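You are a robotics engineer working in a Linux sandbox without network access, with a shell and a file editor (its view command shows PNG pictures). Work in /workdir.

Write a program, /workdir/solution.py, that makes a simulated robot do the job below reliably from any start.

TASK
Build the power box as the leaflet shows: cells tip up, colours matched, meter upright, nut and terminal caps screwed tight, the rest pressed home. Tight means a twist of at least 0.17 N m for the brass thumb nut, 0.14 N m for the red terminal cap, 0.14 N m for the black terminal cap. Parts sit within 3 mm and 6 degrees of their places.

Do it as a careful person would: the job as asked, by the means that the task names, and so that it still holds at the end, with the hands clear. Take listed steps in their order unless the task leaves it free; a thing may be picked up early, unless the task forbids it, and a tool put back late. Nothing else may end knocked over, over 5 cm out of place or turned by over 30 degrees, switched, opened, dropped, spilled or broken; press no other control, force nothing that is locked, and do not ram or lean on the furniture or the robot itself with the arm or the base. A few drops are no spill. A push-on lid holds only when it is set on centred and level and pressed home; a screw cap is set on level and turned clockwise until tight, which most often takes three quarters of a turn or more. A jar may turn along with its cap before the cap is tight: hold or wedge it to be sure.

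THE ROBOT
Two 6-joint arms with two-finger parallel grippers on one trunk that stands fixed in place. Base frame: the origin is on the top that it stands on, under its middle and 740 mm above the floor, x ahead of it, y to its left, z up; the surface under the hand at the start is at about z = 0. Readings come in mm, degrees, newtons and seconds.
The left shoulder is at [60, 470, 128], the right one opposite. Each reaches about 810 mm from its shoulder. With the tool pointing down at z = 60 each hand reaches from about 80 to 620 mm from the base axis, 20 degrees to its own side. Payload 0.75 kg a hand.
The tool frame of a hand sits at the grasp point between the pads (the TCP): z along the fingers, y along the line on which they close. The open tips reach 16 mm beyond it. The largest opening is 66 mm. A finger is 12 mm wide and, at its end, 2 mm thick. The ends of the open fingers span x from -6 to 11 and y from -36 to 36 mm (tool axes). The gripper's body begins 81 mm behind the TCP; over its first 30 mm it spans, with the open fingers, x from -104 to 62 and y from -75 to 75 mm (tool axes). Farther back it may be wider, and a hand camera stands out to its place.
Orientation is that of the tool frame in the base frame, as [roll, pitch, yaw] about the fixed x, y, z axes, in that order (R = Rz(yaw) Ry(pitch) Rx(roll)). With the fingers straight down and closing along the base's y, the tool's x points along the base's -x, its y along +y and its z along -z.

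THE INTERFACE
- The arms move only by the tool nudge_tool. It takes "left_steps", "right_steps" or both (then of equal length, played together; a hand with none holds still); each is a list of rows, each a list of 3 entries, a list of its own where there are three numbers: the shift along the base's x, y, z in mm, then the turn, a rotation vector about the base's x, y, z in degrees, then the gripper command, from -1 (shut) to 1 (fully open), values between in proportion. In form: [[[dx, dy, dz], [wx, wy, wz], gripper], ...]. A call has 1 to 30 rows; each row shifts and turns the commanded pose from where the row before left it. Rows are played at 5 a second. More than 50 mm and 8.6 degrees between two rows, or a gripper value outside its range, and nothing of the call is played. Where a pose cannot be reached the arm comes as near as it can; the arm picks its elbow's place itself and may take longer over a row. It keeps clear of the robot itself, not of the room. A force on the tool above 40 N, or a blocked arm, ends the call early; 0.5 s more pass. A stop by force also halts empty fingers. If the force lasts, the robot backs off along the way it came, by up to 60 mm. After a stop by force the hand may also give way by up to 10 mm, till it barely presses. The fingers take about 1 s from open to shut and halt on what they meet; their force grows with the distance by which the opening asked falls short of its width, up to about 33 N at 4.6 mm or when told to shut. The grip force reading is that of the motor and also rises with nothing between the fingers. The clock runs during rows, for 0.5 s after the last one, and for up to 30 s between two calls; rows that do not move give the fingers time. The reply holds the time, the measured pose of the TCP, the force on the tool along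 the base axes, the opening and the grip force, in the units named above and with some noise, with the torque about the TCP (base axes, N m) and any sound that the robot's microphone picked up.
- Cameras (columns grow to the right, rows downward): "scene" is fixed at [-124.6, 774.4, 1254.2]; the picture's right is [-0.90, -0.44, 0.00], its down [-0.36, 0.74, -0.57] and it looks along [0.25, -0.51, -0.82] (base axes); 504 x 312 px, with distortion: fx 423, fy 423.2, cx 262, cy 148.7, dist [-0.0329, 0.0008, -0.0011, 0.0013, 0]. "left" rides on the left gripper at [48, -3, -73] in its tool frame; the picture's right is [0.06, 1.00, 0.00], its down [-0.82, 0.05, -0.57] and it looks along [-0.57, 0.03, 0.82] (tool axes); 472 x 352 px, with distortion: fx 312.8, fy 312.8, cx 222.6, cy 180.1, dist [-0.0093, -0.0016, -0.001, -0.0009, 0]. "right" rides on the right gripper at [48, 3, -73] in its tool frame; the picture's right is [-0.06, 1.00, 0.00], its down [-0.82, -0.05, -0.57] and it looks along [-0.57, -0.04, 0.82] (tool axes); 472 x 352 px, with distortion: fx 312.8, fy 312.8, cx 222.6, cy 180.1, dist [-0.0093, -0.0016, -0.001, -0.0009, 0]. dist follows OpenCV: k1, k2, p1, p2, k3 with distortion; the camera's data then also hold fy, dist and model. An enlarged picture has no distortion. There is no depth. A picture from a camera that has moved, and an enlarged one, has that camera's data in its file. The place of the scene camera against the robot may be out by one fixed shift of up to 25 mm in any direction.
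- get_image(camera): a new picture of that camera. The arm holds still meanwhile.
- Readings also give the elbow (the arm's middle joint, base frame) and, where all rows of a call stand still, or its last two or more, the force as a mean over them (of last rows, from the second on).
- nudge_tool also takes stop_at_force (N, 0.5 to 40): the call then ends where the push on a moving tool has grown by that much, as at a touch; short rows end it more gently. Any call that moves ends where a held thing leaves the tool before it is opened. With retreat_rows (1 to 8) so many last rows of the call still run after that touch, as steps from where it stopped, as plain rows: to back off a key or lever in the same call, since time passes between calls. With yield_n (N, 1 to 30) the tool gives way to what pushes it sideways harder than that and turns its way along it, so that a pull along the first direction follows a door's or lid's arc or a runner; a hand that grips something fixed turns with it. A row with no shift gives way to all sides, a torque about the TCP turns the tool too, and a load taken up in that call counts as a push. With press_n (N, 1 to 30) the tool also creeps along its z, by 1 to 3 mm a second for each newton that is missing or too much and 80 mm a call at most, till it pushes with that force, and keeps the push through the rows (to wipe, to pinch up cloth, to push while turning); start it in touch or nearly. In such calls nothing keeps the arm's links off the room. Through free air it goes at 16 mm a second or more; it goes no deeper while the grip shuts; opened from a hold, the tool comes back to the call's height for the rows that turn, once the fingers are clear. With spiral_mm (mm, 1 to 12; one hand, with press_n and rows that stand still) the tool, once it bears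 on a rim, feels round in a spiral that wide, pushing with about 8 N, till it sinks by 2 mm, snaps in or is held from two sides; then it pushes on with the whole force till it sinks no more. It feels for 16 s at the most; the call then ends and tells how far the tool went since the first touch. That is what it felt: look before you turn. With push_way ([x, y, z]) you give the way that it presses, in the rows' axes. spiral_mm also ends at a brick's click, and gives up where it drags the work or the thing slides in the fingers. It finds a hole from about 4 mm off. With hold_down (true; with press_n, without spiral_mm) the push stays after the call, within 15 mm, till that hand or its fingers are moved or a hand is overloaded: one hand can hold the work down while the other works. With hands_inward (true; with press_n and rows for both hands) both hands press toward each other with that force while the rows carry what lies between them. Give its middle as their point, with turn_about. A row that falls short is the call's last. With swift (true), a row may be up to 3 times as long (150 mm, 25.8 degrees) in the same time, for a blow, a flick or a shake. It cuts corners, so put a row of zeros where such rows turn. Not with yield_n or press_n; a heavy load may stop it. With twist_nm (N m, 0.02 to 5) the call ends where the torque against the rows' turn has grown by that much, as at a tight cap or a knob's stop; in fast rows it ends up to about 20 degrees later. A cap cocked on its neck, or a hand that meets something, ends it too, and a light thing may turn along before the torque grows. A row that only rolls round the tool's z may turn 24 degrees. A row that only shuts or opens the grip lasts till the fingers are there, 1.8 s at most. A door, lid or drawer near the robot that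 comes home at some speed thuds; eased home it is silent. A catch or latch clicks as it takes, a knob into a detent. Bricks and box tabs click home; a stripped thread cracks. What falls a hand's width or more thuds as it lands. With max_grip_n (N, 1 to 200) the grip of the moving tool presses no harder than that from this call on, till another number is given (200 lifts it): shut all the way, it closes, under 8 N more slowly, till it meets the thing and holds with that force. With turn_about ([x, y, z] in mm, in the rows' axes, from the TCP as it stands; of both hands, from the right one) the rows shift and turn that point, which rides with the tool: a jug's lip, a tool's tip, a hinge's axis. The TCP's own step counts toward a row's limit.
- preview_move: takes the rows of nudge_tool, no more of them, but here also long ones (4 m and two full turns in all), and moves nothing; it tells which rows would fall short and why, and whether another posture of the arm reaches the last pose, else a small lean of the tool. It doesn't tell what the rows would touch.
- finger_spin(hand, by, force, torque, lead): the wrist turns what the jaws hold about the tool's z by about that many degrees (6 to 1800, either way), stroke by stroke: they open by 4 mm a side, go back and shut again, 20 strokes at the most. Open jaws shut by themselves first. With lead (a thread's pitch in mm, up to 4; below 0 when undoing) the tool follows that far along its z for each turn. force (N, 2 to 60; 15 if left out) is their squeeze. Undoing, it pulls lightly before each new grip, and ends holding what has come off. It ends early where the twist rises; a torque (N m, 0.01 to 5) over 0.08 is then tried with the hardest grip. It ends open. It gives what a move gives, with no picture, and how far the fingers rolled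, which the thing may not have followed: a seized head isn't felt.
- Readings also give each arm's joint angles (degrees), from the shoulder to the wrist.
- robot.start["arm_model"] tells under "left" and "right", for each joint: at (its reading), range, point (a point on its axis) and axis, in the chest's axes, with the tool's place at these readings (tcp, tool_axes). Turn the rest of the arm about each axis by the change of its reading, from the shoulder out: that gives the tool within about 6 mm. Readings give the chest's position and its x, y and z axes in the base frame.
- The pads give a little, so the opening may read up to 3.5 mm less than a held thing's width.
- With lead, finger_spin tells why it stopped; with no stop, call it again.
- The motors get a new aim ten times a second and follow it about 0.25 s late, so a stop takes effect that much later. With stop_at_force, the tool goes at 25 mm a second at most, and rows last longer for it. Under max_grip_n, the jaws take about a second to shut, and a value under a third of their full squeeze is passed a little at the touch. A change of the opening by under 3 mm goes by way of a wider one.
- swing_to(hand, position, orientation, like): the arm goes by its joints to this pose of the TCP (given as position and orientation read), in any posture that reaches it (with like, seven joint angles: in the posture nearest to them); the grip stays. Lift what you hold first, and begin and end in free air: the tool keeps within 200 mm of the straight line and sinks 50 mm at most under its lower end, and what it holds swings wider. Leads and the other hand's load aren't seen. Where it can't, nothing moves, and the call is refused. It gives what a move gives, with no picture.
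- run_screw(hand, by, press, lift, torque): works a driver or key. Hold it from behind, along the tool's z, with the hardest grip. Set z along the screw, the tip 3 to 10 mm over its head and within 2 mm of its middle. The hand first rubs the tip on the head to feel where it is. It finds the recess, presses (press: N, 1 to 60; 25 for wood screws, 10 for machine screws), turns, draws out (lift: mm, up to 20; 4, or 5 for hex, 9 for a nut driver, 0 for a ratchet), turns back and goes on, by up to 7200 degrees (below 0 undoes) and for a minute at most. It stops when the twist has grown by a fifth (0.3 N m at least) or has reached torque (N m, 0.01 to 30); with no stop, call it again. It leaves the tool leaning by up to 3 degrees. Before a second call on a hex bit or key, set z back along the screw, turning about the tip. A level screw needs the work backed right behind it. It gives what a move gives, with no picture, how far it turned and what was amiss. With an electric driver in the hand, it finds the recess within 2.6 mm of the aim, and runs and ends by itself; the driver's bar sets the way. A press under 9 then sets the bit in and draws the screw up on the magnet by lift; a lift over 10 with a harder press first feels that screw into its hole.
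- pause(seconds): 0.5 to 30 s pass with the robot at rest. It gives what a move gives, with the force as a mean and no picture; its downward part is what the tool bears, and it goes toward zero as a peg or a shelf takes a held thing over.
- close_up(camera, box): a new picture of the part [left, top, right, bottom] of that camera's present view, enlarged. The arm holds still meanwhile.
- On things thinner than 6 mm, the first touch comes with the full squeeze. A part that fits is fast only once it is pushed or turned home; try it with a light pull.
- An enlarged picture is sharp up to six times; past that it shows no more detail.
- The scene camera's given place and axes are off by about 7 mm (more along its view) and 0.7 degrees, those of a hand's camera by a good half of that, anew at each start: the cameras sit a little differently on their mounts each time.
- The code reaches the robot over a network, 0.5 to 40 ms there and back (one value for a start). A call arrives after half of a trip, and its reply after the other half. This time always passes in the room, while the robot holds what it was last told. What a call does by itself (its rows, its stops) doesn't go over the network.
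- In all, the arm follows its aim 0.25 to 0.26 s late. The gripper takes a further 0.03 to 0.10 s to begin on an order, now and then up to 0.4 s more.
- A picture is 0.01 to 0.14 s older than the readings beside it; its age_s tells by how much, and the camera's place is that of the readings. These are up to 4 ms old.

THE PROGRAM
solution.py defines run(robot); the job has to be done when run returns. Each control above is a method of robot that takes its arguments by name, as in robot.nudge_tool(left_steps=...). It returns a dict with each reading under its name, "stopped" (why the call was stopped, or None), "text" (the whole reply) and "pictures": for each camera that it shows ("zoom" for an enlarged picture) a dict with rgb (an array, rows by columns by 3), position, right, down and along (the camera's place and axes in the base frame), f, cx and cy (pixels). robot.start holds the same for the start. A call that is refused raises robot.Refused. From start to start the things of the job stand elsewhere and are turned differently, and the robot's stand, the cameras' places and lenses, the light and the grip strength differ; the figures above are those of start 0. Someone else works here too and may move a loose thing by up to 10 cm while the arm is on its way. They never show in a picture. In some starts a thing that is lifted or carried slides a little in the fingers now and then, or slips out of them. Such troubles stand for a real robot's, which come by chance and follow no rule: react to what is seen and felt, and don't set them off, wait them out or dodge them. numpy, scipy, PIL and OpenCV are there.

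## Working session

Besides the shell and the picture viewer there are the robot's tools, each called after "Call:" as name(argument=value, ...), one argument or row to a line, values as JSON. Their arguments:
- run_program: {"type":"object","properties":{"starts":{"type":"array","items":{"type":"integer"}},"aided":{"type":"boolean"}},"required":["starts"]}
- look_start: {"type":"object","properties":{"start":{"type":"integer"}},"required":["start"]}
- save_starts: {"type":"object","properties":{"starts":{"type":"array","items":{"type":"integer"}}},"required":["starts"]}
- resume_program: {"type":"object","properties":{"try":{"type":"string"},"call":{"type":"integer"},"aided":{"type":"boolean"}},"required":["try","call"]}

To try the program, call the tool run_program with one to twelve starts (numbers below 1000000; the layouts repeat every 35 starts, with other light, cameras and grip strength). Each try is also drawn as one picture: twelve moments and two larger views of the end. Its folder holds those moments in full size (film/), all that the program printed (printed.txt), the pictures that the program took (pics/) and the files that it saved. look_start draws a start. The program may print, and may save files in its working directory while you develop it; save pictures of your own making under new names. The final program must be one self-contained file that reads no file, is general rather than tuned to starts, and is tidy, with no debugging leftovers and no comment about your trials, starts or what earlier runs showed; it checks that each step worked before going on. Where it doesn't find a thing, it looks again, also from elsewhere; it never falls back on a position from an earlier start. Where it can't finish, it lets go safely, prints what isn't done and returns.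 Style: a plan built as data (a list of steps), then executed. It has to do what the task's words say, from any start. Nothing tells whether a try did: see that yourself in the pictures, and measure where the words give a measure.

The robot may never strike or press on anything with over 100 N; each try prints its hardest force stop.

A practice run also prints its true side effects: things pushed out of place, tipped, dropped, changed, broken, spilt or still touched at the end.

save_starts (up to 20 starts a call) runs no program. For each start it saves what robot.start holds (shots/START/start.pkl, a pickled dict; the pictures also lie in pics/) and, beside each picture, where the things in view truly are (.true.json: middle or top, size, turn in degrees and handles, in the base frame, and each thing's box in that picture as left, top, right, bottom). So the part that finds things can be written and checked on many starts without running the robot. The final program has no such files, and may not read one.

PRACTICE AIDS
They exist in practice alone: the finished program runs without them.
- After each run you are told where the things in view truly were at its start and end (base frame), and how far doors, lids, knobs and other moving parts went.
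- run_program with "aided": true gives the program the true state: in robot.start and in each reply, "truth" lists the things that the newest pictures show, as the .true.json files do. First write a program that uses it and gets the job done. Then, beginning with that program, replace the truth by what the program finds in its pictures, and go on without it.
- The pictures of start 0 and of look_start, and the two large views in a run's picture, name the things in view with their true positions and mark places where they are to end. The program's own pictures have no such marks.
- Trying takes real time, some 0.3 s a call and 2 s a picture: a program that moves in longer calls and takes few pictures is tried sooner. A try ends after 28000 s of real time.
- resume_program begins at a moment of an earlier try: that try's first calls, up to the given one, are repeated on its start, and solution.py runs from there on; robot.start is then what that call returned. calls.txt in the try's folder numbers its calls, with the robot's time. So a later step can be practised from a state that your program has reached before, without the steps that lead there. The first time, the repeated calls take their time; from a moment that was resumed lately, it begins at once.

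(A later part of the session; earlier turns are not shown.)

```bash
cd /workdir && sed -n 1,420p src/l_skills.py
```

```text
# ---------------------------------------------------------------- taking, carrying and laying down

class Handler:
    def __init__(self, bench, scout):
        self.bench, self.scout, self.shunned, self.latest, self.portraits = bench, scout, [], None, []

    def locate(self, arm, thing):
        """Checks a loose part from close by; tells whether it lies about as was thought."""
        others, before = self.bench.bodies(thing), thing.T
        self.scout.confirm(thing, [Chart(arm.look(thing.middle, 2 * thing.shape.radius + 40), others)], [], others, 12)
        change = change_between(before, thing.T, thing.shape.middle)
        return norm(change[:3]) < 12 and norm(change[3:]) < 12

    def pick(self, thing, leg):
        """Grips a part; tells False if it lies otherwise than the leg was planned for."""
        arm, bench = leg.arm, self.bench
        arm.grip = min(leg.width + 12, WIDEST)
        self.shunned.append((arm, thing.T @ leg.pick))
        bench.travel(arm, arm.joints_for(bench.hover(arm, thing.T @ leg.pick, 40)), rest=1)
        if not self.locate(arm, thing):
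            self.shunned.pop()
            return False
        goal = thing.T @ leg.pick
        goal = shift(z=max(0.0, -lowest_point(goal))) @ goal
        arm.follow(arm.line(bench.hover(arm, goal, 30)))
        arm.follow(arm.line(goal @ shift(z=-1)), pace=0.3)
        arm.settle(goal, 0.9, 1.5, 1.2, PAD)
        others = bench.bodies(thing)
        chart = Chart(arm.look(thing.middle, 2 * thing.shape.radius + 6), others)
        found = examine(bench, [chart], thing.kind, thing.T, others, 2)
        LOG("  between view", chart.view.number, found.score, found.share, change_between(thing.T, found.T, thing.shape.middle))  #DBG
        FIT(chart.view, thing.kind, found.T)  #DBG
        if found.score < 0.25:
            raise Failed(f"the {thing.kind.name} is not between the fingers")
        thing.T = found.T @ leg.pick @ inv(leg.release)
        arm.open(0)
        LOG("  gripped", arm.opening, "of", leg.width)  #DBG
        if not -4.5 < arm.opening - leg.width < 2:
            arm.open(min(leg.width + 12, WIDEST))
            raise Failed(f"the fingers missed the {thing.kind.name}")
        self.shunned.pop()
        slip = change_between(np.eye(4), inv(thing.T @ leg.release) @ arm.tool_at(chart.view.q), PAD)
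        arm.held, arm.hold, arm.bite = thing, inv(leg.release @ moved(np.eye(4), PAD, slip * [1, 0, 1, 0, 1, 0])), arm.opening
        self.portraits = [Portrait(chart.view, thing.shape, thing.T, others)]
        return True

    def gauge(self, arm):
        """Measures how the part sits in the fingers, in which it may have slid or swivelled; tells whether that worked."""
        thing, tool, others = arm.held, arm.tool, self.bench.bodies()
        shape, guess = thing.shape, tool @ arm.hold
        view, grip = arm.look(apply(guess, shape.middle), 2 * shape.radius + 14), tool @ pose(swing(EZ, SIGHT), PAD)
        T, likeness = trace(self.portraits, view, guess, grip)
        LOG("  gauge view", view.number, likeness, change_between(inv(grip) @ guess, inv(grip) @ T, apply(inv(arm.hold), PAD)))  #DBG
        if shape.radius > 45:
            found = fit([view], shape, T, spread(1, 0.7), others, reaches=(10, 6, 3))
            T, likeness = found.T, max(likeness, found.score)
        if thing.kind.dial:
            T = fit([view], shape, dialled(view, thing.kind, T), spread(0.1, (0.1, 0.1, 3), T), others, reaches=(6, 3)).T
        FIT(view, thing.kind, T)  #DBG
        if likeness < 0.24:
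            return False
        arm.hold, self.portraits[1:] = inv(arm.tool) @ T, [Portrait(view, shape, T, others)]
        return True

    def withdraw(self, arm, distance):
        """Lifts a hand that has a load, and draws an empty one back."""
        way = EZ if arm.held else -arm.tool[:3, 2]
        stations = arm.line(shift(*(way * distance)) @ arm.tool)
        arm.follow(stations[:1] + [q for q in stations[1:] if arm.leeway(q) > -6], 0.3)

    def put(self, arm, target):
        """Lays the held part down on the table; by feel, if it is not held as the target needs it."""
        thing, bench = arm.held, self.bench
        bench.travel(arm, arm.joints_for(bench.hover(arm, target @ inv(arm.hold), 25)), 1, arm.line(shift(z=25) @ arm.tool))
        if self.gauge(arm) and norm(gap(arm.tool @ arm.hold, target)[1]) < 15:
            goal = target @ inv(arm.hold)
            arm.follow(arm.line(shift(z=7) @ goal), pace=0.3)
            arm.settle(goal, 5, 2, 0.6, apply(arm.hold, thing.shape.middle), sinking=True)
            arm.sink(arm.tool[2, 3] - goal[2, 3] + 3)
        else:
            thing.plain = False
            while lowest_point(arm.tool) > 6 and arm.sink(6):
                pass
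        thing.T = pose(target[:3, :3], [*(arm.tool @ arm.hold)[:2, 3], target[2, 3]])
        LOG("  put", PS(arm.tool @ arm.hold), PS(target))  #DBG
        arm.release(12)
        self.withdraw(arm, 40)

    def lay_aside(self, arm):
        """Lays the held part down where its present hold allows it: flat if that can be done."""
        thing, choices, cloud = arm.held, [], self.bench.cloud()
        spins = [pose(rz(spin)) for spin in range(0, 360, 30 if thing.kind.round else thing.kind.period)]
        for (place, room), yaw in itertools.product(free_places(self.bench, thing), range(0, 360, 30)):
            down = pose(rz(yaw) @ DOWN, [*place, 0])
            targets = [(200, shift(z=-lowest_point(down, arm.load)) @ down @ arm.hold)]
            targets += [(40 * (R is not UPRIGHT), thing.kind.resting(rz(yaw) @ R, *place) @ spin) for R in thing.kind.stands for spin in spins]
            for toll, target in targets:
                tool = target @ inv(arm.hold)
                q = arm.joints_for(tool)
                if arm.leeway(q) > 5 and lowest_point(tool) > -1 and abs(tool[2, 1]) < 0.3 and tool[2, 2] < -0.4 and trunk_room(tool) > 20:
                    choices.append((toll + angle(tool[:3, 2], -EZ) + 900 / room + np.abs(q - arm.q).max() / 10, target))
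        for _, target in sorted(choices, key=lambda choice: choice[0]):
            if self.bench.room(cloud, target @ inv(arm.hold), arm.opening + 12) > 5:
                return self.put(arm, target)
        raise Failed(f"there is no place to lay the {thing.kind.name} down")

    def make_room(self, thing, goal, cost):
        """Moves a neighbour aside that hinders the taking of a part; tells whether it did."""
        bench = self.bench
        near = {other: other.shape.distance(apply(inv(other.T), [thing.middle]))[0] for other in bench.standing(thing)
                if other.kind.grips and not other.carrier}
        for other in sorted((other for other in near if near[other] < 130), key=near.get)[:3]:
            if next_leg(bench, thing, goal, self.shunned, [other]).cost + 2 * LEG_COST < cost:
                for place in places_aside(bench, other, thing):
                    leg = next_leg(bench, other, place, self.shunned)
                    if leg.last:
                        if self.pick(other, leg):
                            self.put(leg.arm, place)
                        return True
        return False

    def fetch(self, site):
        """Gets a part into a hand that can bring it to its place, changing the grip on the table if need be."""
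        name = site.step.part
        for _ in range(9):
            loose = [thing for thing in self.scout.ranked(name) if thing.carrier is None]
            if not loose:
                self.scout.search(name)
                continue
            thing = min(loose, key=lambda thing: (thing is not self.latest, thing.T[2, 2] < 0.9, -self.bench.elbow_room(thing)))
            self.latest = thing
            if not thing.plain and thing.kind in SMALL:
                self.scout.study(thing)
            leg = next_leg(self.bench, thing, site.frame, self.shunned)
            if leg.cost > 3.5 * LEG_COST and self.make_room(thing, site.frame, leg.cost):
                continue
            if leg.arm is None:
                raise Failed(f"no hand can take the {name} to its place")
            if thing.shape is HOOD and leg.last:
                site.come_over(leg.arm, shift(z=25) @ site.frame @ leg.release)
            if self.pick(thing, leg):
                if leg.last:
                    return leg.arm
                self.put(leg.arm, leg.target)
        raise Failed(f"no good hold of the {name} was got")


# ---------------------------------------------------------------- fitting a part into its place

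class Site:
    """The place of one part in the box. Heights count from where the part is home."""

    def __init__(self, handler, step):
        self.handler, self.bench, self.step = handler, handler.bench, step
        self.carrier, self.kind = self.bench.named(step.onto)[0], KINDS[step.part]
        self.thing, self.arm, self.fitter, self.grasp, self.sounds_before, self.lift = None, None, None, None, 0, 0.0

    @property
    def frame(self):
        return self.carrier.T @ shift(*self.step.place)

    def offset(self):
        return inv(self.frame) @ self.arm.tool @ self.arm.hold

    def height(self):
        return self.offset()[2, 3]

    def tool(self, height, aside=(0, 0)):
        return self.frame @ shift(*aside, height) @ inv(self.arm.hold)

    def latched(self):
        return self.step.snaps and "snap" in self.arm.heard[self.sounds_before:]

    def sight(self, strict=False):
        """Measures where the base or the hood is, as this hand's camera has it."""
        arm, carrier = self.arm, self.carrier
        view = arm.look()
        others = self.bench.bodies(carrier) + ([(arm.held.shape, arm.tool @ arm.hold)] if arm.held else [])
        found = fit([view], carrier.shape, carrier.T, spread((3, 3, 1), (0.3, 0.3, 1.5)), others)
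        if found.score < 0.45:
            start = max((slid(view, carrier.shape, carrier.T @ pose(rz(turn)), 12, others) for turn in (-4, -2, 0, 2, 4)),
                        key=lambda start: start[1])[0]
            again = fit([view], carrier.shape, carrier.T, spread((10, 10, 1), (0.3, 0.3, 4)), others, start=start)
            found = max(found, again, key=lambda found: found.score)
        LOG("  sight view", view.number, found.score, found.count, change_between(carrier.T, found.T, self.step.place), PS(found.T))  #DBG
        FIT(view, carrier.kind, found.T)  #DBG
        if found.count > 40 and found.score > 0.3:
            carrier.T = found.T
        elif found.count > 40 and strict:
            raise Lost(carrier, "has been moved")

    def come_over(self, arm, tool, first=()):
        """Goes to a tool pose over the box, making sure from a safe height that the box is still there."""
        self.arm, q = arm, arm.joints_for(tool)
        for high in raised(arm, q, apply(self.carrier.T, self.carrier.shape.high)[2] + 12)[-1:]:
            self.bench.travel(arm, high, 1, first)
            before, first = self.carrier.T, ()
            self.sight(strict=True)
            q = arm.joints_for(self.carrier.T @ inv(before) @ tool)
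        self.bench.travel(arm, q, 1, first)
        self.sight(strict=True)

    def insert(self, arm):
        """Taps the held part down where its hole most likely is, till it goes in and home."""
        self.arm, step, scale, taps = arm, self.step, max(1.0, self.kind.shape.radius / 55), []
        self.approach()
        for _ in range(12):
            self.measure()
            if norm(rotvec(self.offset())) > 9 or norm(self.offset()[:2, 3]) > 12:
                self.approach()
                self.measure()
            point, (aside, rim) = arm.hold[:3, 3], self.next_tap(taps, scale)
            level = min(self.height(), step.depth)
            arm.settle(self.tool(level, aside), 0.55 * scale, 1, 1.2 / scale, point, sinking=True)
            LOG("  over", PS(self.offset()), aside, rim)  #DBG
            WITNESS(self, arm, "over")  #DBG
            self.sounds_before = len(arm.heard)
            arm.sink(self.height() - level + 5)
            if self.height() > level - 3.5:
                arm.push(4, point)
            LOG("  SUNK", step.part, len(taps), step.depth - self.height(), PS(self.offset()))  #DBG
            taps.append((*self.offset()[:3, 3], self.height() < rim))
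            if self.height() < rim and self.seat(point, rim):
                break
            arm.sink(min(self.height() - step.depth - 5, -5))
        else:
            raise Failed(f"the {step.part} did not go in")
        self.thing, self.fitter, self.grasp = arm.held, arm, inv(arm.hold)
        self.thing.own, self.thing.carrier, self.thing.score = shift(*step.place), self.carrier, 1.0
        arm.release(4)
        self.handler.withdraw(arm, 45)

    def approach(self):
        arm, depth = self.arm, self.step.depth
        self.check_hold()
        self.come_over(arm, self.bench.hover(arm, self.tool(depth), 25), arm.line(shift(z=25) @ arm.tool))
        self.handler.gauge(arm)
        self.check_hold()
        arm.follow(arm.line(self.tool(max(self.height() - 4, depth + 15))))
        arm.follow(arm.line(self.tool(depth + 7)), pace=0.3)

    def measure(self):
        if not self.handler.gauge(self.arm):
            raise Failed(f"the {self.step.part} has turned in the fingers")
        self.sight()

    def check_hold(self):
        room = self.bench.room(self.bench.cloud(), self.tool(max(0, self.step.depth - 6)), self.arm.opening)
        if room < -4 or self.arm.leeway(self.arm.joints_for(self.tool(0))) < -6 or self.tool(0)[2, 2] > -0.3:
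            raise Failed(f"the {self.step.part} cannot be brought to its place as it is held")

    def next_tap(self, taps, scale):
        """From where the taps ended and whether they were pushed on: the likeliest place of the hole, and the height
        under which the part is in it. A part that lands too high is farther from the camera than was thought."""
        ray = (inv(self.frame) @ self.arm.tool)[:3, :3] @ SIGHT
        excess = np.clip(max([height for _, _, height, _ in taps], default=0) - self.step.depth - 0.5, 0, 3.5)
        rim = self.step.depth + 0.7 * excess - (1.2 if self.step.snaps else 3)
        places = square(0, 18, 0.25).reshape(-1, 2)
        odds = (1 + (norm(places) ** 2 - 0.5 * (places @ unit(ray[:2])) ** 2) / 3) ** -2.5
        places = places * scale - 0.5 * excess * ray[:2]
        for x, y, height, pushed in taps:
            odds *= 1 - (0.5 if pushed else 0.88 * (height > rim)) * np.exp(-(norm(places - [x, y]) / (1.05 * scale)) ** 4)
        return places[odds.argmax()], rim

    def seat(self, point, rim):
        """Pushes the part on, harder where it halts too early; tells whether it got as far as it should."""
        arm, step, force = self.arm, self.step, 4.0
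        while force < (16 if step.snaps and self.height() < rim - 3 else 8) and not (self.latched() and self.height() < 4):
            before = self.height()
            arm.push(force, point, self.tool(max(0, before - 5), self.offset()[:2, 3]) if before > 3 and not step.twist else None)
            LOG("  pushed", force, PS(self.offset()), arm.bearing())  #DBG
            if arm.stopped or self.height() < -4:
                break
            if self.height() > before - 1:
                force += 3.5 if step.snaps or (self.height() > 6 and not step.twist) else np.inf
        arm.send([arm.q])
        self.measure()
        LOG("  entered", PS(self.offset()), arm.heard[self.sounds_before:])  #DBG
        WITNESS(self, arm, "in")  #DBG
        if self.latched():
            return self.height() < step.depth - 3
        return self.height() < (rim if step.twist else 5) and norm(self.offset()[:2, 3]) < 4 and angle(self.offset()[:3, 2], EZ) < 12

    def inspect(self):
        """The pose of the fitted part, counted from home; None if it does not show there."""
        self.sight()
        shape, others = self.kind.shape, self.bench.bodies(self.thing)
        view = self.arm.look(self.thing.middle, 2 * shape.radius + 25)
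        found = max((fit([view], shape, self.frame @ shift(z=height), spread((0.2, 0.2, 3), 4), others, reaches=(12, 7, 4), ground=None)
                     for height in np.arange(0, self.step.depth + 1, 3)), key=lambda found: found.score)
        T = found.T
        if self.kind.dial:
            T = fit([view], shape, dialled(view, self.kind, T), spread(0.3, (0.3, 0.3, 3), T), others, reaches=(6, 3)).T
        LOG("  INSPECT", self.step.part, "view", view.number, found.score, found.count, PS(inv(self.frame) @ T))  #DBG
        FIT(view, self.kind, T)  #DBG
        WITNESS(self, self.arm, "after")  #DBG
        return inv(self.frame) @ T if found.score > 0.27 else None

    def press(self):
        """Presses on the part's top with the shut fingers."""
        arm, top = self.arm, apply(self.frame, self.kind.shape.high[2] * EZ)
        tip = TIP_CORNERS.mean(0) - 4 * EX * np.clip(5 * arm.tool[2, 0], -1, 1)
        tool = pose(arm.tool[:3, :3], top - arm.tool[:3, :3] @ tip)
        arm.follow(arm.line(shift(z=20) @ tool), pace=0.5)
        arm.open(0)
        arm.follow(arm.line(shift(z=10) @ tool), pace=0.4)
        arm.settle(tool, 1.2, 2, 3, tip, sinking=True)
        self.sounds_before = len(arm.heard)
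        arm.sink(arm.tool[2, 3] - tool[2, 3] + 2)
        for force in (6, 11, 15):
            if not self.latched():
                arm.push(force, tip)
        LOG("  PRESSED", self.step.part, apply(arm.tool, tip) - top, arm.heard[self.sounds_before:])  #DBG
        arm.send([arm.q])
        self.handler.withdraw(arm, 35)

    def upright(self, arm, height, roll):
        """Joint positions with the fingers around the part's rim, as straight down as the arm's reach allows."""
        point = apply(self.frame, self.kind.grips[0].point + EZ * height)
        tools = [pose(rot(arm.outward(point) * lean) @ DOWN, point) @ shift(z=5.5 - TIP) for lean in np.arange(0, 8, 0.25)]
        q = arm.joints_for(np.array(tools))
        return np.append(q[np.argmax(np.minimum(q[:, 2], JOINT_LOW[2])), :5], roll)

    def screw(self, height):
        """Turns a nut or cap down its thread, stroke by stroke, till it is tight."""
        arm = max(self.bench.arms, key=lambda arm: 10 * (arm is self.arm) - max(norm(self.frame[:3, 3] - SHOULDER[arm.hand]), 480))
        arm.grip = width = self.kind.grips[0].width + 8
        self.come_over(arm, arm.tool_at(self.upright(arm, height + 25, -160)))
        arm.follow([self.upright(arm, height + 20, -160)])
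        arm.follow([self.upright(arm, height + 1, -160)], pace=0.3)
        for stroke in range(16):
            arm.settle(arm.tool_at(self.upright(arm, height, arm.q[5])), 0.9, 1.2, 0.9, 10 * EZ, tries=5)
            arm.open(0)
            if abs(arm.opening - width + 9) > 3.5:
                arm.open(width)
                raise Failed(f"the fingers missed the {self.step.part}")
            arm.push(1.5, 10 * EZ, rows=1)
            start, tight = arm.q[5], self.wind()
            height = max(0.0, height - (arm.q[5] - start) / 360)
            LOG("  stroke", stroke, arm.q[5] - start, "w", arm.opening, "Mz", arm.torque[2], "h", height, apply(inv(self.frame), arm.tool[:3, 3]))  #DBG
            if arm.torque[2] > 0.1:
                arm.send([arm.q])
            arm.open(width)
            WITNESS(self, arm, "stroke")  #DBG
            if tight:
                return self.handler.withdraw(arm, 40)
            arm.roll(-163 - arm.q[5])
            self.sight()
        raise Failed(f"the {self.step.part} did not get tight")

    def wind(self):
        """One stroke: fast while the thread runs free, and by small steps once it grips. Tells whether it is tight."""
        arm, twists, need = self.arm, [], self.step.twist
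        while arm.aim[5] < 158:
            if not twists or (len(twists) > 3 and max(twists[-3:]) < 0.1):
                twists = [0.0]
                arm.roll(163 - arm.aim[5], twist_nm=0.06)
                continue
            arm.roll(8)
            twists.append((arm.torque[2] + np.radians(arm.aim[5] - arm.q[5]) * STIFFNESS[5]) / 2)
            LOG("   twist", arm.q[5], arm.torque[2], np.radians(arm.aim[5] - arm.q[5]) * STIFFNESS[5])  #DBG
            if np.mean(twists[-2:]) > 1.6 * need + 0.06 or (len(twists) > 8 and min(twists[-8:]) > need + 0.06):
                return True
        return False

    def complete(self):
        """Screws or presses the fitted part home as need be, and makes sure that it is."""
        step = self.step
        if self.kind.shape is HOOD:
            return self.press()
        self.check(step.depth)
        if step.twist:
            self.screw(np.clip(self.lift, 0, step.depth - 5))
            self.check(3.5)
        elif not self.latched() and (step.snaps or self.lift > 3):
            self.press()
            self.check(step.depth if self.latched() else -np.inf if step.snaps else 3)

    def check(self, most):
        """Where a glance does not show the part in its place, at most so high, it is studied. One that is amiss counts as loose again."""
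        thing, offset = self.thing, self.inspect()
        if offset is None or offset[2, 3] > most or not self.aligned(offset):
            thing.own, thing.carrier, thing.plain = thing.T, None, False
            self.handler.latest, self.thing = thing, None
            self.handler.scout.study(thing, self.carrier)
            offset = inv(self.frame) @ thing.T
            LOG("  CHECKED", PS(offset))  #DBG
            if offset[2, 3] > max(most, 2.5) or norm(offset[:2, 3]) > 3.5 or not self.aligned(offset):
                raise Failed(f"the {self.step.part} does not sit in its place")
            self.thing, thing.own, thing.carrier = thing, shift(*self.step.place), self.carrier
            self.go_back()
        self.lift = offset[2, 3]

    def aligned(self, offset):
        return angle(offset[:3, 2], EZ) < 14 and (self.kind.shape is not METER or abs(heading(offset[:, 0])) < 5)

    def go_back(self):
        self.fitter.grip = 40
        self.come_over(self.fitter, self.bench.hover(self.fitter, self.frame @ self.grasp, 45))


class Builder:
    def __init__(self, robot):
        self.heard, self.sites, self.unheard = [], [], 0
        self.arms = [Arm(robot, hand, self.heard) for hand in HANDS]
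        self.bench = Bench(self.arms)
        self.scout = Scout(self.bench, Counter([step.part for step in PLAN] + ["base", "tray"]))
        self.handler = Handler(self.bench, self.scout)

    def prepare(self):
        for arm in self.arms:
            arm.follow([arm.home])
            arm.parked = True
        self.scout.calibrate()
        self.scout.take_stock()

    def persist(self, action):
        """Does something, and tries again after putting right what went wrong."""
        trouble = None
        for _ in range(9):
```

```bash
cd /workdir && sed -n 420,480p src/l_skills.py; cat src/e_arm.py
```

```text
        for _ in range(9):
            try:
                if trouble:
                    self.recover(trouble)
                return action()
            except Failed as error:
                trouble = error
                LOG("TROUBLE", error)  #DBG
        raise trouble

    def recover(self, trouble):
        for arm in self.arms:
            if not arm.parked and lowest_point(arm.tool, arm.load) < 150:
                if not arm.held and arm.grip < arm.opening - 3:
                    arm.release(8)
                self.handler.withdraw(arm, 35)
        if self.handler.latest:
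            self.handler.latest.plain = False
        if isinstance(trouble, Lost):
            self.scout.recover(trouble.thing)
        else:
            for arm in self.arms:
                if arm.held:
                    self.handler.lay_aside(arm)

    def carry_out(self, step):
        def attempt():
            if site.thing is None:
                site.insert(next((arm for arm in self.arms if arm.held), None) or self.handler.fetch(site))
            else:
                site.go_back()
            site.complete()

        site = Site(self.handler, step)
        self.handler.shunned.clear()
        self.persist(attempt)
        self.sites.append(site)
        self.persist(self.refasten)

    def open_catches(self):
        """How many of the parts that snap home are loose, to judge by the sounds."""
        return sum(site.step.snaps for site in self.sites) - self.heard.count("snap") + self.heard.count("pop") - self.unheard

    def refasten(self):
        """Presses fitted parts home again till each catch that let go has been heard to take."""
        sites = [site for site in self.sites[::-1] if site.step.snaps]
        for hood in (site for site in sites if site.kind.shape is HOOD):
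            sites = [hood, *sites[:sites.index(hood) + 1]]
        for site in sites:
            if self.open_catches() > 0:
                site.go_back()
                site.press()
        self.unheard += self.open_catches()


# ---------------------------------------------------------------- one arm with its gripper and camera

ROW_SHIFT, ROW_TURN = 46.0, 8.2
PARKED = np.array([0.0, -12, 95, -15, 90, 90])           # the left arm out of the way, its camera facing the work
LAG = np.array([0.14, 0.22, 0.37, 0.17, 0.17, 0.17])     # a moving joint without load stops this short of its aim
STICK = np.array([0.18, 0.15, 0.2, 0.22, 0.3, 0.27])     # a joint at rest needs its aim this much farther away
SCATTER = np.array([0.1, 0.12, 0.14, 0.12, 0.15, 0.17])  # and lands this far from where it should
STIFFNESS = np.array([43, 200, 227, 78, 37, 10.4])       # N m for each radian that a joint is off its aim


class Failed(Exception):
    """A step did not work this time."""


class Lost(Failed):
    """A thing is no longer where it was known to be."""

    def __init__(self, thing, how):
        super().__init__(f"the {thing.kind.name} {how}")
        self.thing = thing


class Arm:
    """Poses are true ones: errors holds what corrects the joint readings, the tool and the camera's mount."""

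    def __init__(self, robot, hand, heard):
        self.robot, self.hand, self.side = robot, hand, 1 if hand == "left" else -1
        self.errors, self.gains, self.grip = np.zeros(18), np.ones(3), WIDEST
        self.held, self.hold, self.bite, self.heard = None, None, 0.0, heard
        self.home, self.parked, self.wall = PARKED * [self.side, 1, 1, self.side, 1, self.side], False, 100.0
        self.note(robot.start)
        self.aim, self.axis = self.q.copy(), self.order(self.q)[:3, 2]
        self.lens = View(robot.start["pictures"][hand])
        self.given_mount = inv(fk(hand, self.q)) @ self.lens.read
        self.lens.q, self.lens.opening = self.q, WIDEST
        self.adopt(self.lens)

    def note(self, reply):
        reading = {key[len(self.hand) + 1:]: value for key, value in reply.items() if key.startswith(self.hand + "_")}
        self.reply, self.opening = reply, reading["opening"]
        self.force, self.torque = np.array(reading["force"]), np.array(reading["torque"])
        self.stopped = reply.get("stopped") or "out of reach" * ("hand out of reach" in reply.get("text", ""))
        self.q = np.delete(reading["joint angles"], 2) * SENSE[self.hand]
        self.refine(pose(Rotation.from_euler("xyz", reading["orientation"], degrees=True).as_matrix(), reading["position"]))

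    def refine(self, read_tool):
        q = ik(self.hand, read_tool)
        if np.abs(q - self.q).max() < 6:
            self.q = q

    def tool_at(self, q, errors=None):
        errors = self.errors if errors is None else errors
        return fk(self.hand, q + errors[:6]) @ nudge(errors[6:12])

    def mount(self, errors=None):
        return nudge((self.errors if errors is None else errors)[12:]) @ self.given_mount

    def joints_for(self, T):
        return ik(self.hand, T @ inv(nudge(self.errors[6:12]))) - self.errors[:6]

    def outward(self, point):
        """The axis about which the tool leans away from the shoulder."""
        return np.cross(unit((point - SHOULDER[self.hand]) * [1, 1, 0]), EZ)

    def leeway(self, q):
        """Degrees that are left to the nearest end of a joint's range, or till the upper arm backs into a wall."""
        backing = self.side * UPPER_ARM * np.sin(np.radians(q[..., :2])).prod(-1)
        return np.minimum(np.minimum(q - JOINT_LOW, JOINT_HIGH - q).min(-1), (self.wall - backing - 46) / 4)

    @property
    def tool(self):
        return self.tool_at(self.q)

    @property
    def load(self):
        """Shape and pose in the tool frame of what the hand holds."""
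        return self.held and (self.held.shape, self.hold)

    @property
    def command(self):
        return float(np.clip(self.grip / WIDEST * 2 - 1, -1, 1))

    def sag(self, q):
        """How far the arm's weight turns each joint from what it is told."""
        elbow, wrist, tool = links(self.hand, q)
        elbow, wrist, hand = (np.array([elbow, wrist, wrist + 80 * tool[:3, 2]]) - SHOULDER[self.hand]) @ rz(q[0])[:, 0]
        return np.array([0, (4 * hand + 3 * elbow + wrist) / 2550, (hand - elbow) / 800, 0, (hand - wrist) / 800, 0])

    def lag(self, q):
        """How far short of its aim friction stops each joint; at the shoulder it grows with the load."""
        return LAG + 0.55 * self.sag(q) * np.eye(6)[1]

    def bearing(self):
        """The force with which the tool bears down, after a move downward."""
        lever = links(self.hand, self.q)[1] - SHOULDER[self.hand]
        return -(np.cross(lever, self.force) + self.torque) @ rz(self.q[0])[:, 1] / norm(lever[:2]) - 3.2

    def order(self, aim):
        """The pose to ask for so that the joints aim at these angles."""
        return fk(self.hand, aim - self.sag(aim))

    def listen(self, reply):
        for line in reply["text"].splitlines():
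            self.heard += re.findall("snap|pop|thud|crack", line) if line.startswith("heard: ") else []
        return reply

    def call(self, control, **arguments):
        self.note(self.listen(getattr(self.robot, control)(**arguments)))
        if self.stopped:
            self.aim = self.q + self.sag(self.q) * bool(self.reply["stopped"])
            self.axis = self.order(self.aim)[:3, 2]
        TRACE(self, control, arguments)  #DBG
        if self.held and (self.opening < self.bite - 5 or "left the tool" in self.stopped):
            self.held.T = self.tool @ self.hold
            thing, self.held = self.held, None
            raise Lost(thing, "slipped out of the fingers")

    def send(self, aims=(), rest=0, **limits):
        """Plays joint aims as rows and tells whether they all ran."""
        rows, command = [], self.command
        for aim in aims:
            step, turn = gap(self.order(self.aim), self.order(aim))
            count = int(max(norm(step) / 49.5, norm(turn) / 8.5)) + 1
            rows += [[(step / count).tolist(), (turn / count).tolist(), command]] * count
            self.aim, self.axis = np.array(aim), rot(turn) @ self.axis
        rows += [[[0, 0, 0], [0, 0, 0], command]] * rest
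        for first in range(0, len(rows), 30):
            self.call("nudge_tool", **{self.hand + "_steps": rows[first:first + 30]}, **limits)
            if self.stopped:
                return False
        return True

    def anchor(self, before):
        """After a move in free air, the joints' friction tells where their aims must lie."""
        went, lag, lead = self.q - before, self.lag(self.q), self.aim - self.q
        likely = np.where(np.abs(went) > 0.2, lag * np.sign(went), np.clip(lead, -lag - STICK, lag + STICK))
        self.aim = self.q + likely + 0.65 * np.clip(lead - likely, -1.2, 1.2)
        self.axis = unit(6 * self.axis + self.order(self.aim)[:3, 2])

    def timetable(self, stations, pace=1.0):
        """One joint aim for each row on the way through the stations, easing off and in."""
        dense = np.vstack([self.q] + [np.linspace(a, b, int(np.abs(b - a).max() / 3) + 2)[1:]
                                      for a, b in zip([self.q, *stations], stations)])
        tools = [fk(self.hand, q) for q in dense]
        rows = np.cumsum([0] + [max(norm(step) / ROW_SHIFT, norm(turn) / ROW_TURN, 1e-6) / pace
                                for step, turn in map(gap, tools, tools[1:])])
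        count = int(rows[-1] + 2.05) if rows[-1] > 0.4 else 1
        speeds = np.minimum.reduce([np.ones(count), 0.6 + np.arange(count), 0.35 + 0.65 * np.arange(count)[::-1]])
        marks = np.cumsum(speeds) / speeds.sum() * rows[-1]
        return np.column_stack([np.interp(marks, rows, column) for column in dense.T])

    def follow(self, stations, pace=1.0, rest=0):
        """Goes through joint positions in free air."""
        aims = self.timetable(stations, pace)
        before = aims[-3].copy() if len(aims) > 2 else self.q
        aims += [self.lag(q) for q in aims] * np.clip(np.diff(aims, axis=0, prepend=[self.q]) / 0.15, -1, 1)
        if not self.send(aims, rest):
            raise Failed(f"the {self.hand} arm was stopped: {self.stopped}")
        self.anchor(before)

    def line(self, T, start=None):
        """Joint positions along the straight way to a tool pose."""
        start = self.tool if start is None else start
        count = int(norm(T[:3, 3] - start[:3, 3]) / 15) + 1
        return [self.joints_for(blend(start, T, (i + 1) / count)) for i in range(count)]

    def miss(self, q, T, point):
        """Shift and turn from the tool at q to the pose T, for a point of the tool; and their slopes by joint."""
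        here = self.tool_at(q)
        slopes = [change_between(here, self.tool_at(q + 0.01 * way), point) * 100 for way in np.eye(6)]
        return change_between(here, T, point), np.column_stack(slopes)

    def settle(self, T, across=0.8, up=1.5, turn=1.2, point=(0, 0, 0), sinking=False, tries=8):
        """Servos onto a pose, each time with the joints that promise most. Sinking leaves height to the shoulder."""
        allowed = np.array([across, across, up, turn, turn, turn])
        joints = (0, 2, 3, 4, 5) if sinking else range(6)
        for _ in range(tries):
            miss, slopes = self.miss(self.q, T, point)
            if sinking:
                along = slopes[:, 1] / slopes[2, 1]
                miss, slopes = miss - along * miss[2], slopes - np.outer(along * [1, 1, 0, 1, 1, 1], slopes[2])
            LOG("   settle", miss)  #DBG
            miss, slopes = miss / allowed, slopes / allowed[:, None]
            if norm(miss[:2]) < 1 and np.abs(miss).max() < 1:
                return True
            choices = []
            for some in (list(c) for count in range(1, 7) for c in itertools.combinations(joints, count)):
                step = np.zeros(6)
                step[some] = np.linalg.lstsq(slopes[:, some], miss, rcond=None)[0]
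                step = np.sign(step) * np.clip(np.abs(step), STICK, 6)
                choices.append((norm(miss - slopes @ step) ** 2 + np.sum((slopes * SCATTER)[:, some] ** 2), step))
            step, before = min(choices, key=lambda choice: choice[0])[1], self.q
            ahead = np.maximum(np.abs(step) + self.lag(before), (self.aim - before) * np.sign(step) + 0.1)
            if not self.send([before + np.sign(step) * ahead]):
                raise Failed(f"the {self.hand} arm was stopped: {self.stopped}")
            self.anchor(before)
        return False

    def strain(self, q, force, point):
        """How far the aims must lie beyond q for a point of the tool to exert a force."""
        slopes = self.miss(q, np.eye(4), point)[1][:3]
        strain = np.degrees(np.degrees(force @ slopes) / 1000 / STIFFNESS)
        return strain + np.clip(strain, -self.lag(q), self.lag(q))

    def push(self, force, point, T=None, rows=2):
        """Presses down with a point of the tool, where it is or on the way to a pose."""
        q = self.q if T is None else self.joints_for(T)
        return self.send(np.linspace(self.aim, q + self.strain(q, -EZ * force, point), rows + 1)[1:])

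    def roll(self, degrees, pace=23.0, **limits):
        """Turns the last joint alone, clockwise as the hand looks, and tells whether it got all the way."""
        count = int(abs(degrees) / pace) + 1
        self.aim = self.aim + np.eye(6)[5] * degrees
        row = [[0, 0, 0], (self.axis * degrees / count).tolist(), self.command]
        self.call("nudge_tool", **{self.hand + "_steps": [row] * count}, **limits)
        return not self.stopped

    def sink(self, distance):
        """Lowers the tool by the shoulder alone, so that no other joint breaks loose; tells whether it met nothing."""
        level, rate = self.tool[2, 3] - distance, self.miss(self.q, self.tool, np.zeros(3))[1][2, 1]
        for extra in (0, 1, 3):
            way = np.eye(6)[1] * ((self.lag(self.q)[1] - extra / rate) * np.sign(distance) - distance / rate)
            self.send(np.linspace(self.q, self.q + way, int(abs(distance) / 5) + 3)[1:])
            left = self.tool[2, 3] - level
            LOG("   sink", distance, "left", left, "bearing", self.bearing())  #DBG
            if left * np.sign(distance) < 1.2 or self.bearing() > 3.5:
                return left < 1.2
            distance = left
        return False

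    def release(self, slack):
        self.held = None
        self.open(min(self.opening + 1 + slack, WIDEST))

    def open(self, width):
        self.grip = width
        self.send(rest=1)

    def look(self, point=None, span=None):
        """A picture of the whole view, or of span mm around a point."""
        size = self.lens.size
        half, centre = size / 2, size / 2
        if point is not None:
            self.lens.camera = self.tool @ self.mount()
            half = half * np.clip(span * self.lens.scale(point) / size[1], 1 / 6, 1)
            centre = np.clip(self.lens.project(point), half, size - half)
        frame = np.round(np.concatenate([centre - half, centre + half])).astype(int).tolist()
        view = View(self.listen(self.robot.close_up(camera=self.hand, box=frame))["pictures"]["zoom"])
        self.refine(view.read @ inv(self.given_mount))
        view.arm, view.q, view.opening = self, self.q, self.opening
        KEEP(self, view)  #DBG
        return self.adopt(view)

    def adopt(self, view):
        """Gives one of this arm's pictures its true camera pose and its finger mask."""
        view.camera, view.hidden = self.mount(), np.zeros_like(view.hidden)
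        for hull in Jaws(view.opening).hulls():
            outline = cv2.convexHull(np.round(view.project(hull)).astype(np.int32))
            cv2.fillConvexPoly(view.hidden, outline, 1)
            cv2.polylines(view.hidden, [outline], True, 1, int(5 + view.f / 150))
        view.camera = self.tool_at(view.q) @ self.mount()
        return view

    def gazes(self, point, distances, slants):
        """Joint positions, high over the table, at which the camera looks at a point; and the camera's poses."""
        mount, tools = self.mount(), []
        for turn, slant, roll in itertools.product(range(-75, 76, 25), slants, range(-90, 91, 45)):
            R = rz(heading(point - SHOULDER[self.hand]) + turn) @ ry(35 - slant) @ DOWN
            R = rot(R @ mount[:3, 2] * roll) @ R
            tools += [pose(R, point - R @ (mount[:3, 2] * distance + mount[:3, 3])) for distance in distances]
        tools = np.array(tools)
        q = self.joints_for(tools)
        x, y, z = np.moveaxis(tools[:, :3, :3] @ np.vstack([BODY_CORNERS, TIP_CORNERS]).T + tools[:, :3, 3:], 1, 0)
        free = (z > np.where(x > 430, 290, 190)) & (np.hypot(x, y) > 120) & (np.abs(y) < 540) & (x > 0) & (x < 540)
        safe = free.all(1) & (self.leeway(q) > 3) & (trunk_room(tools) > 25) & (q[:, 1] > -18) & (tools[:, 2, 2] < -0.5)
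        return q[safe], tools[safe] @ mount
```

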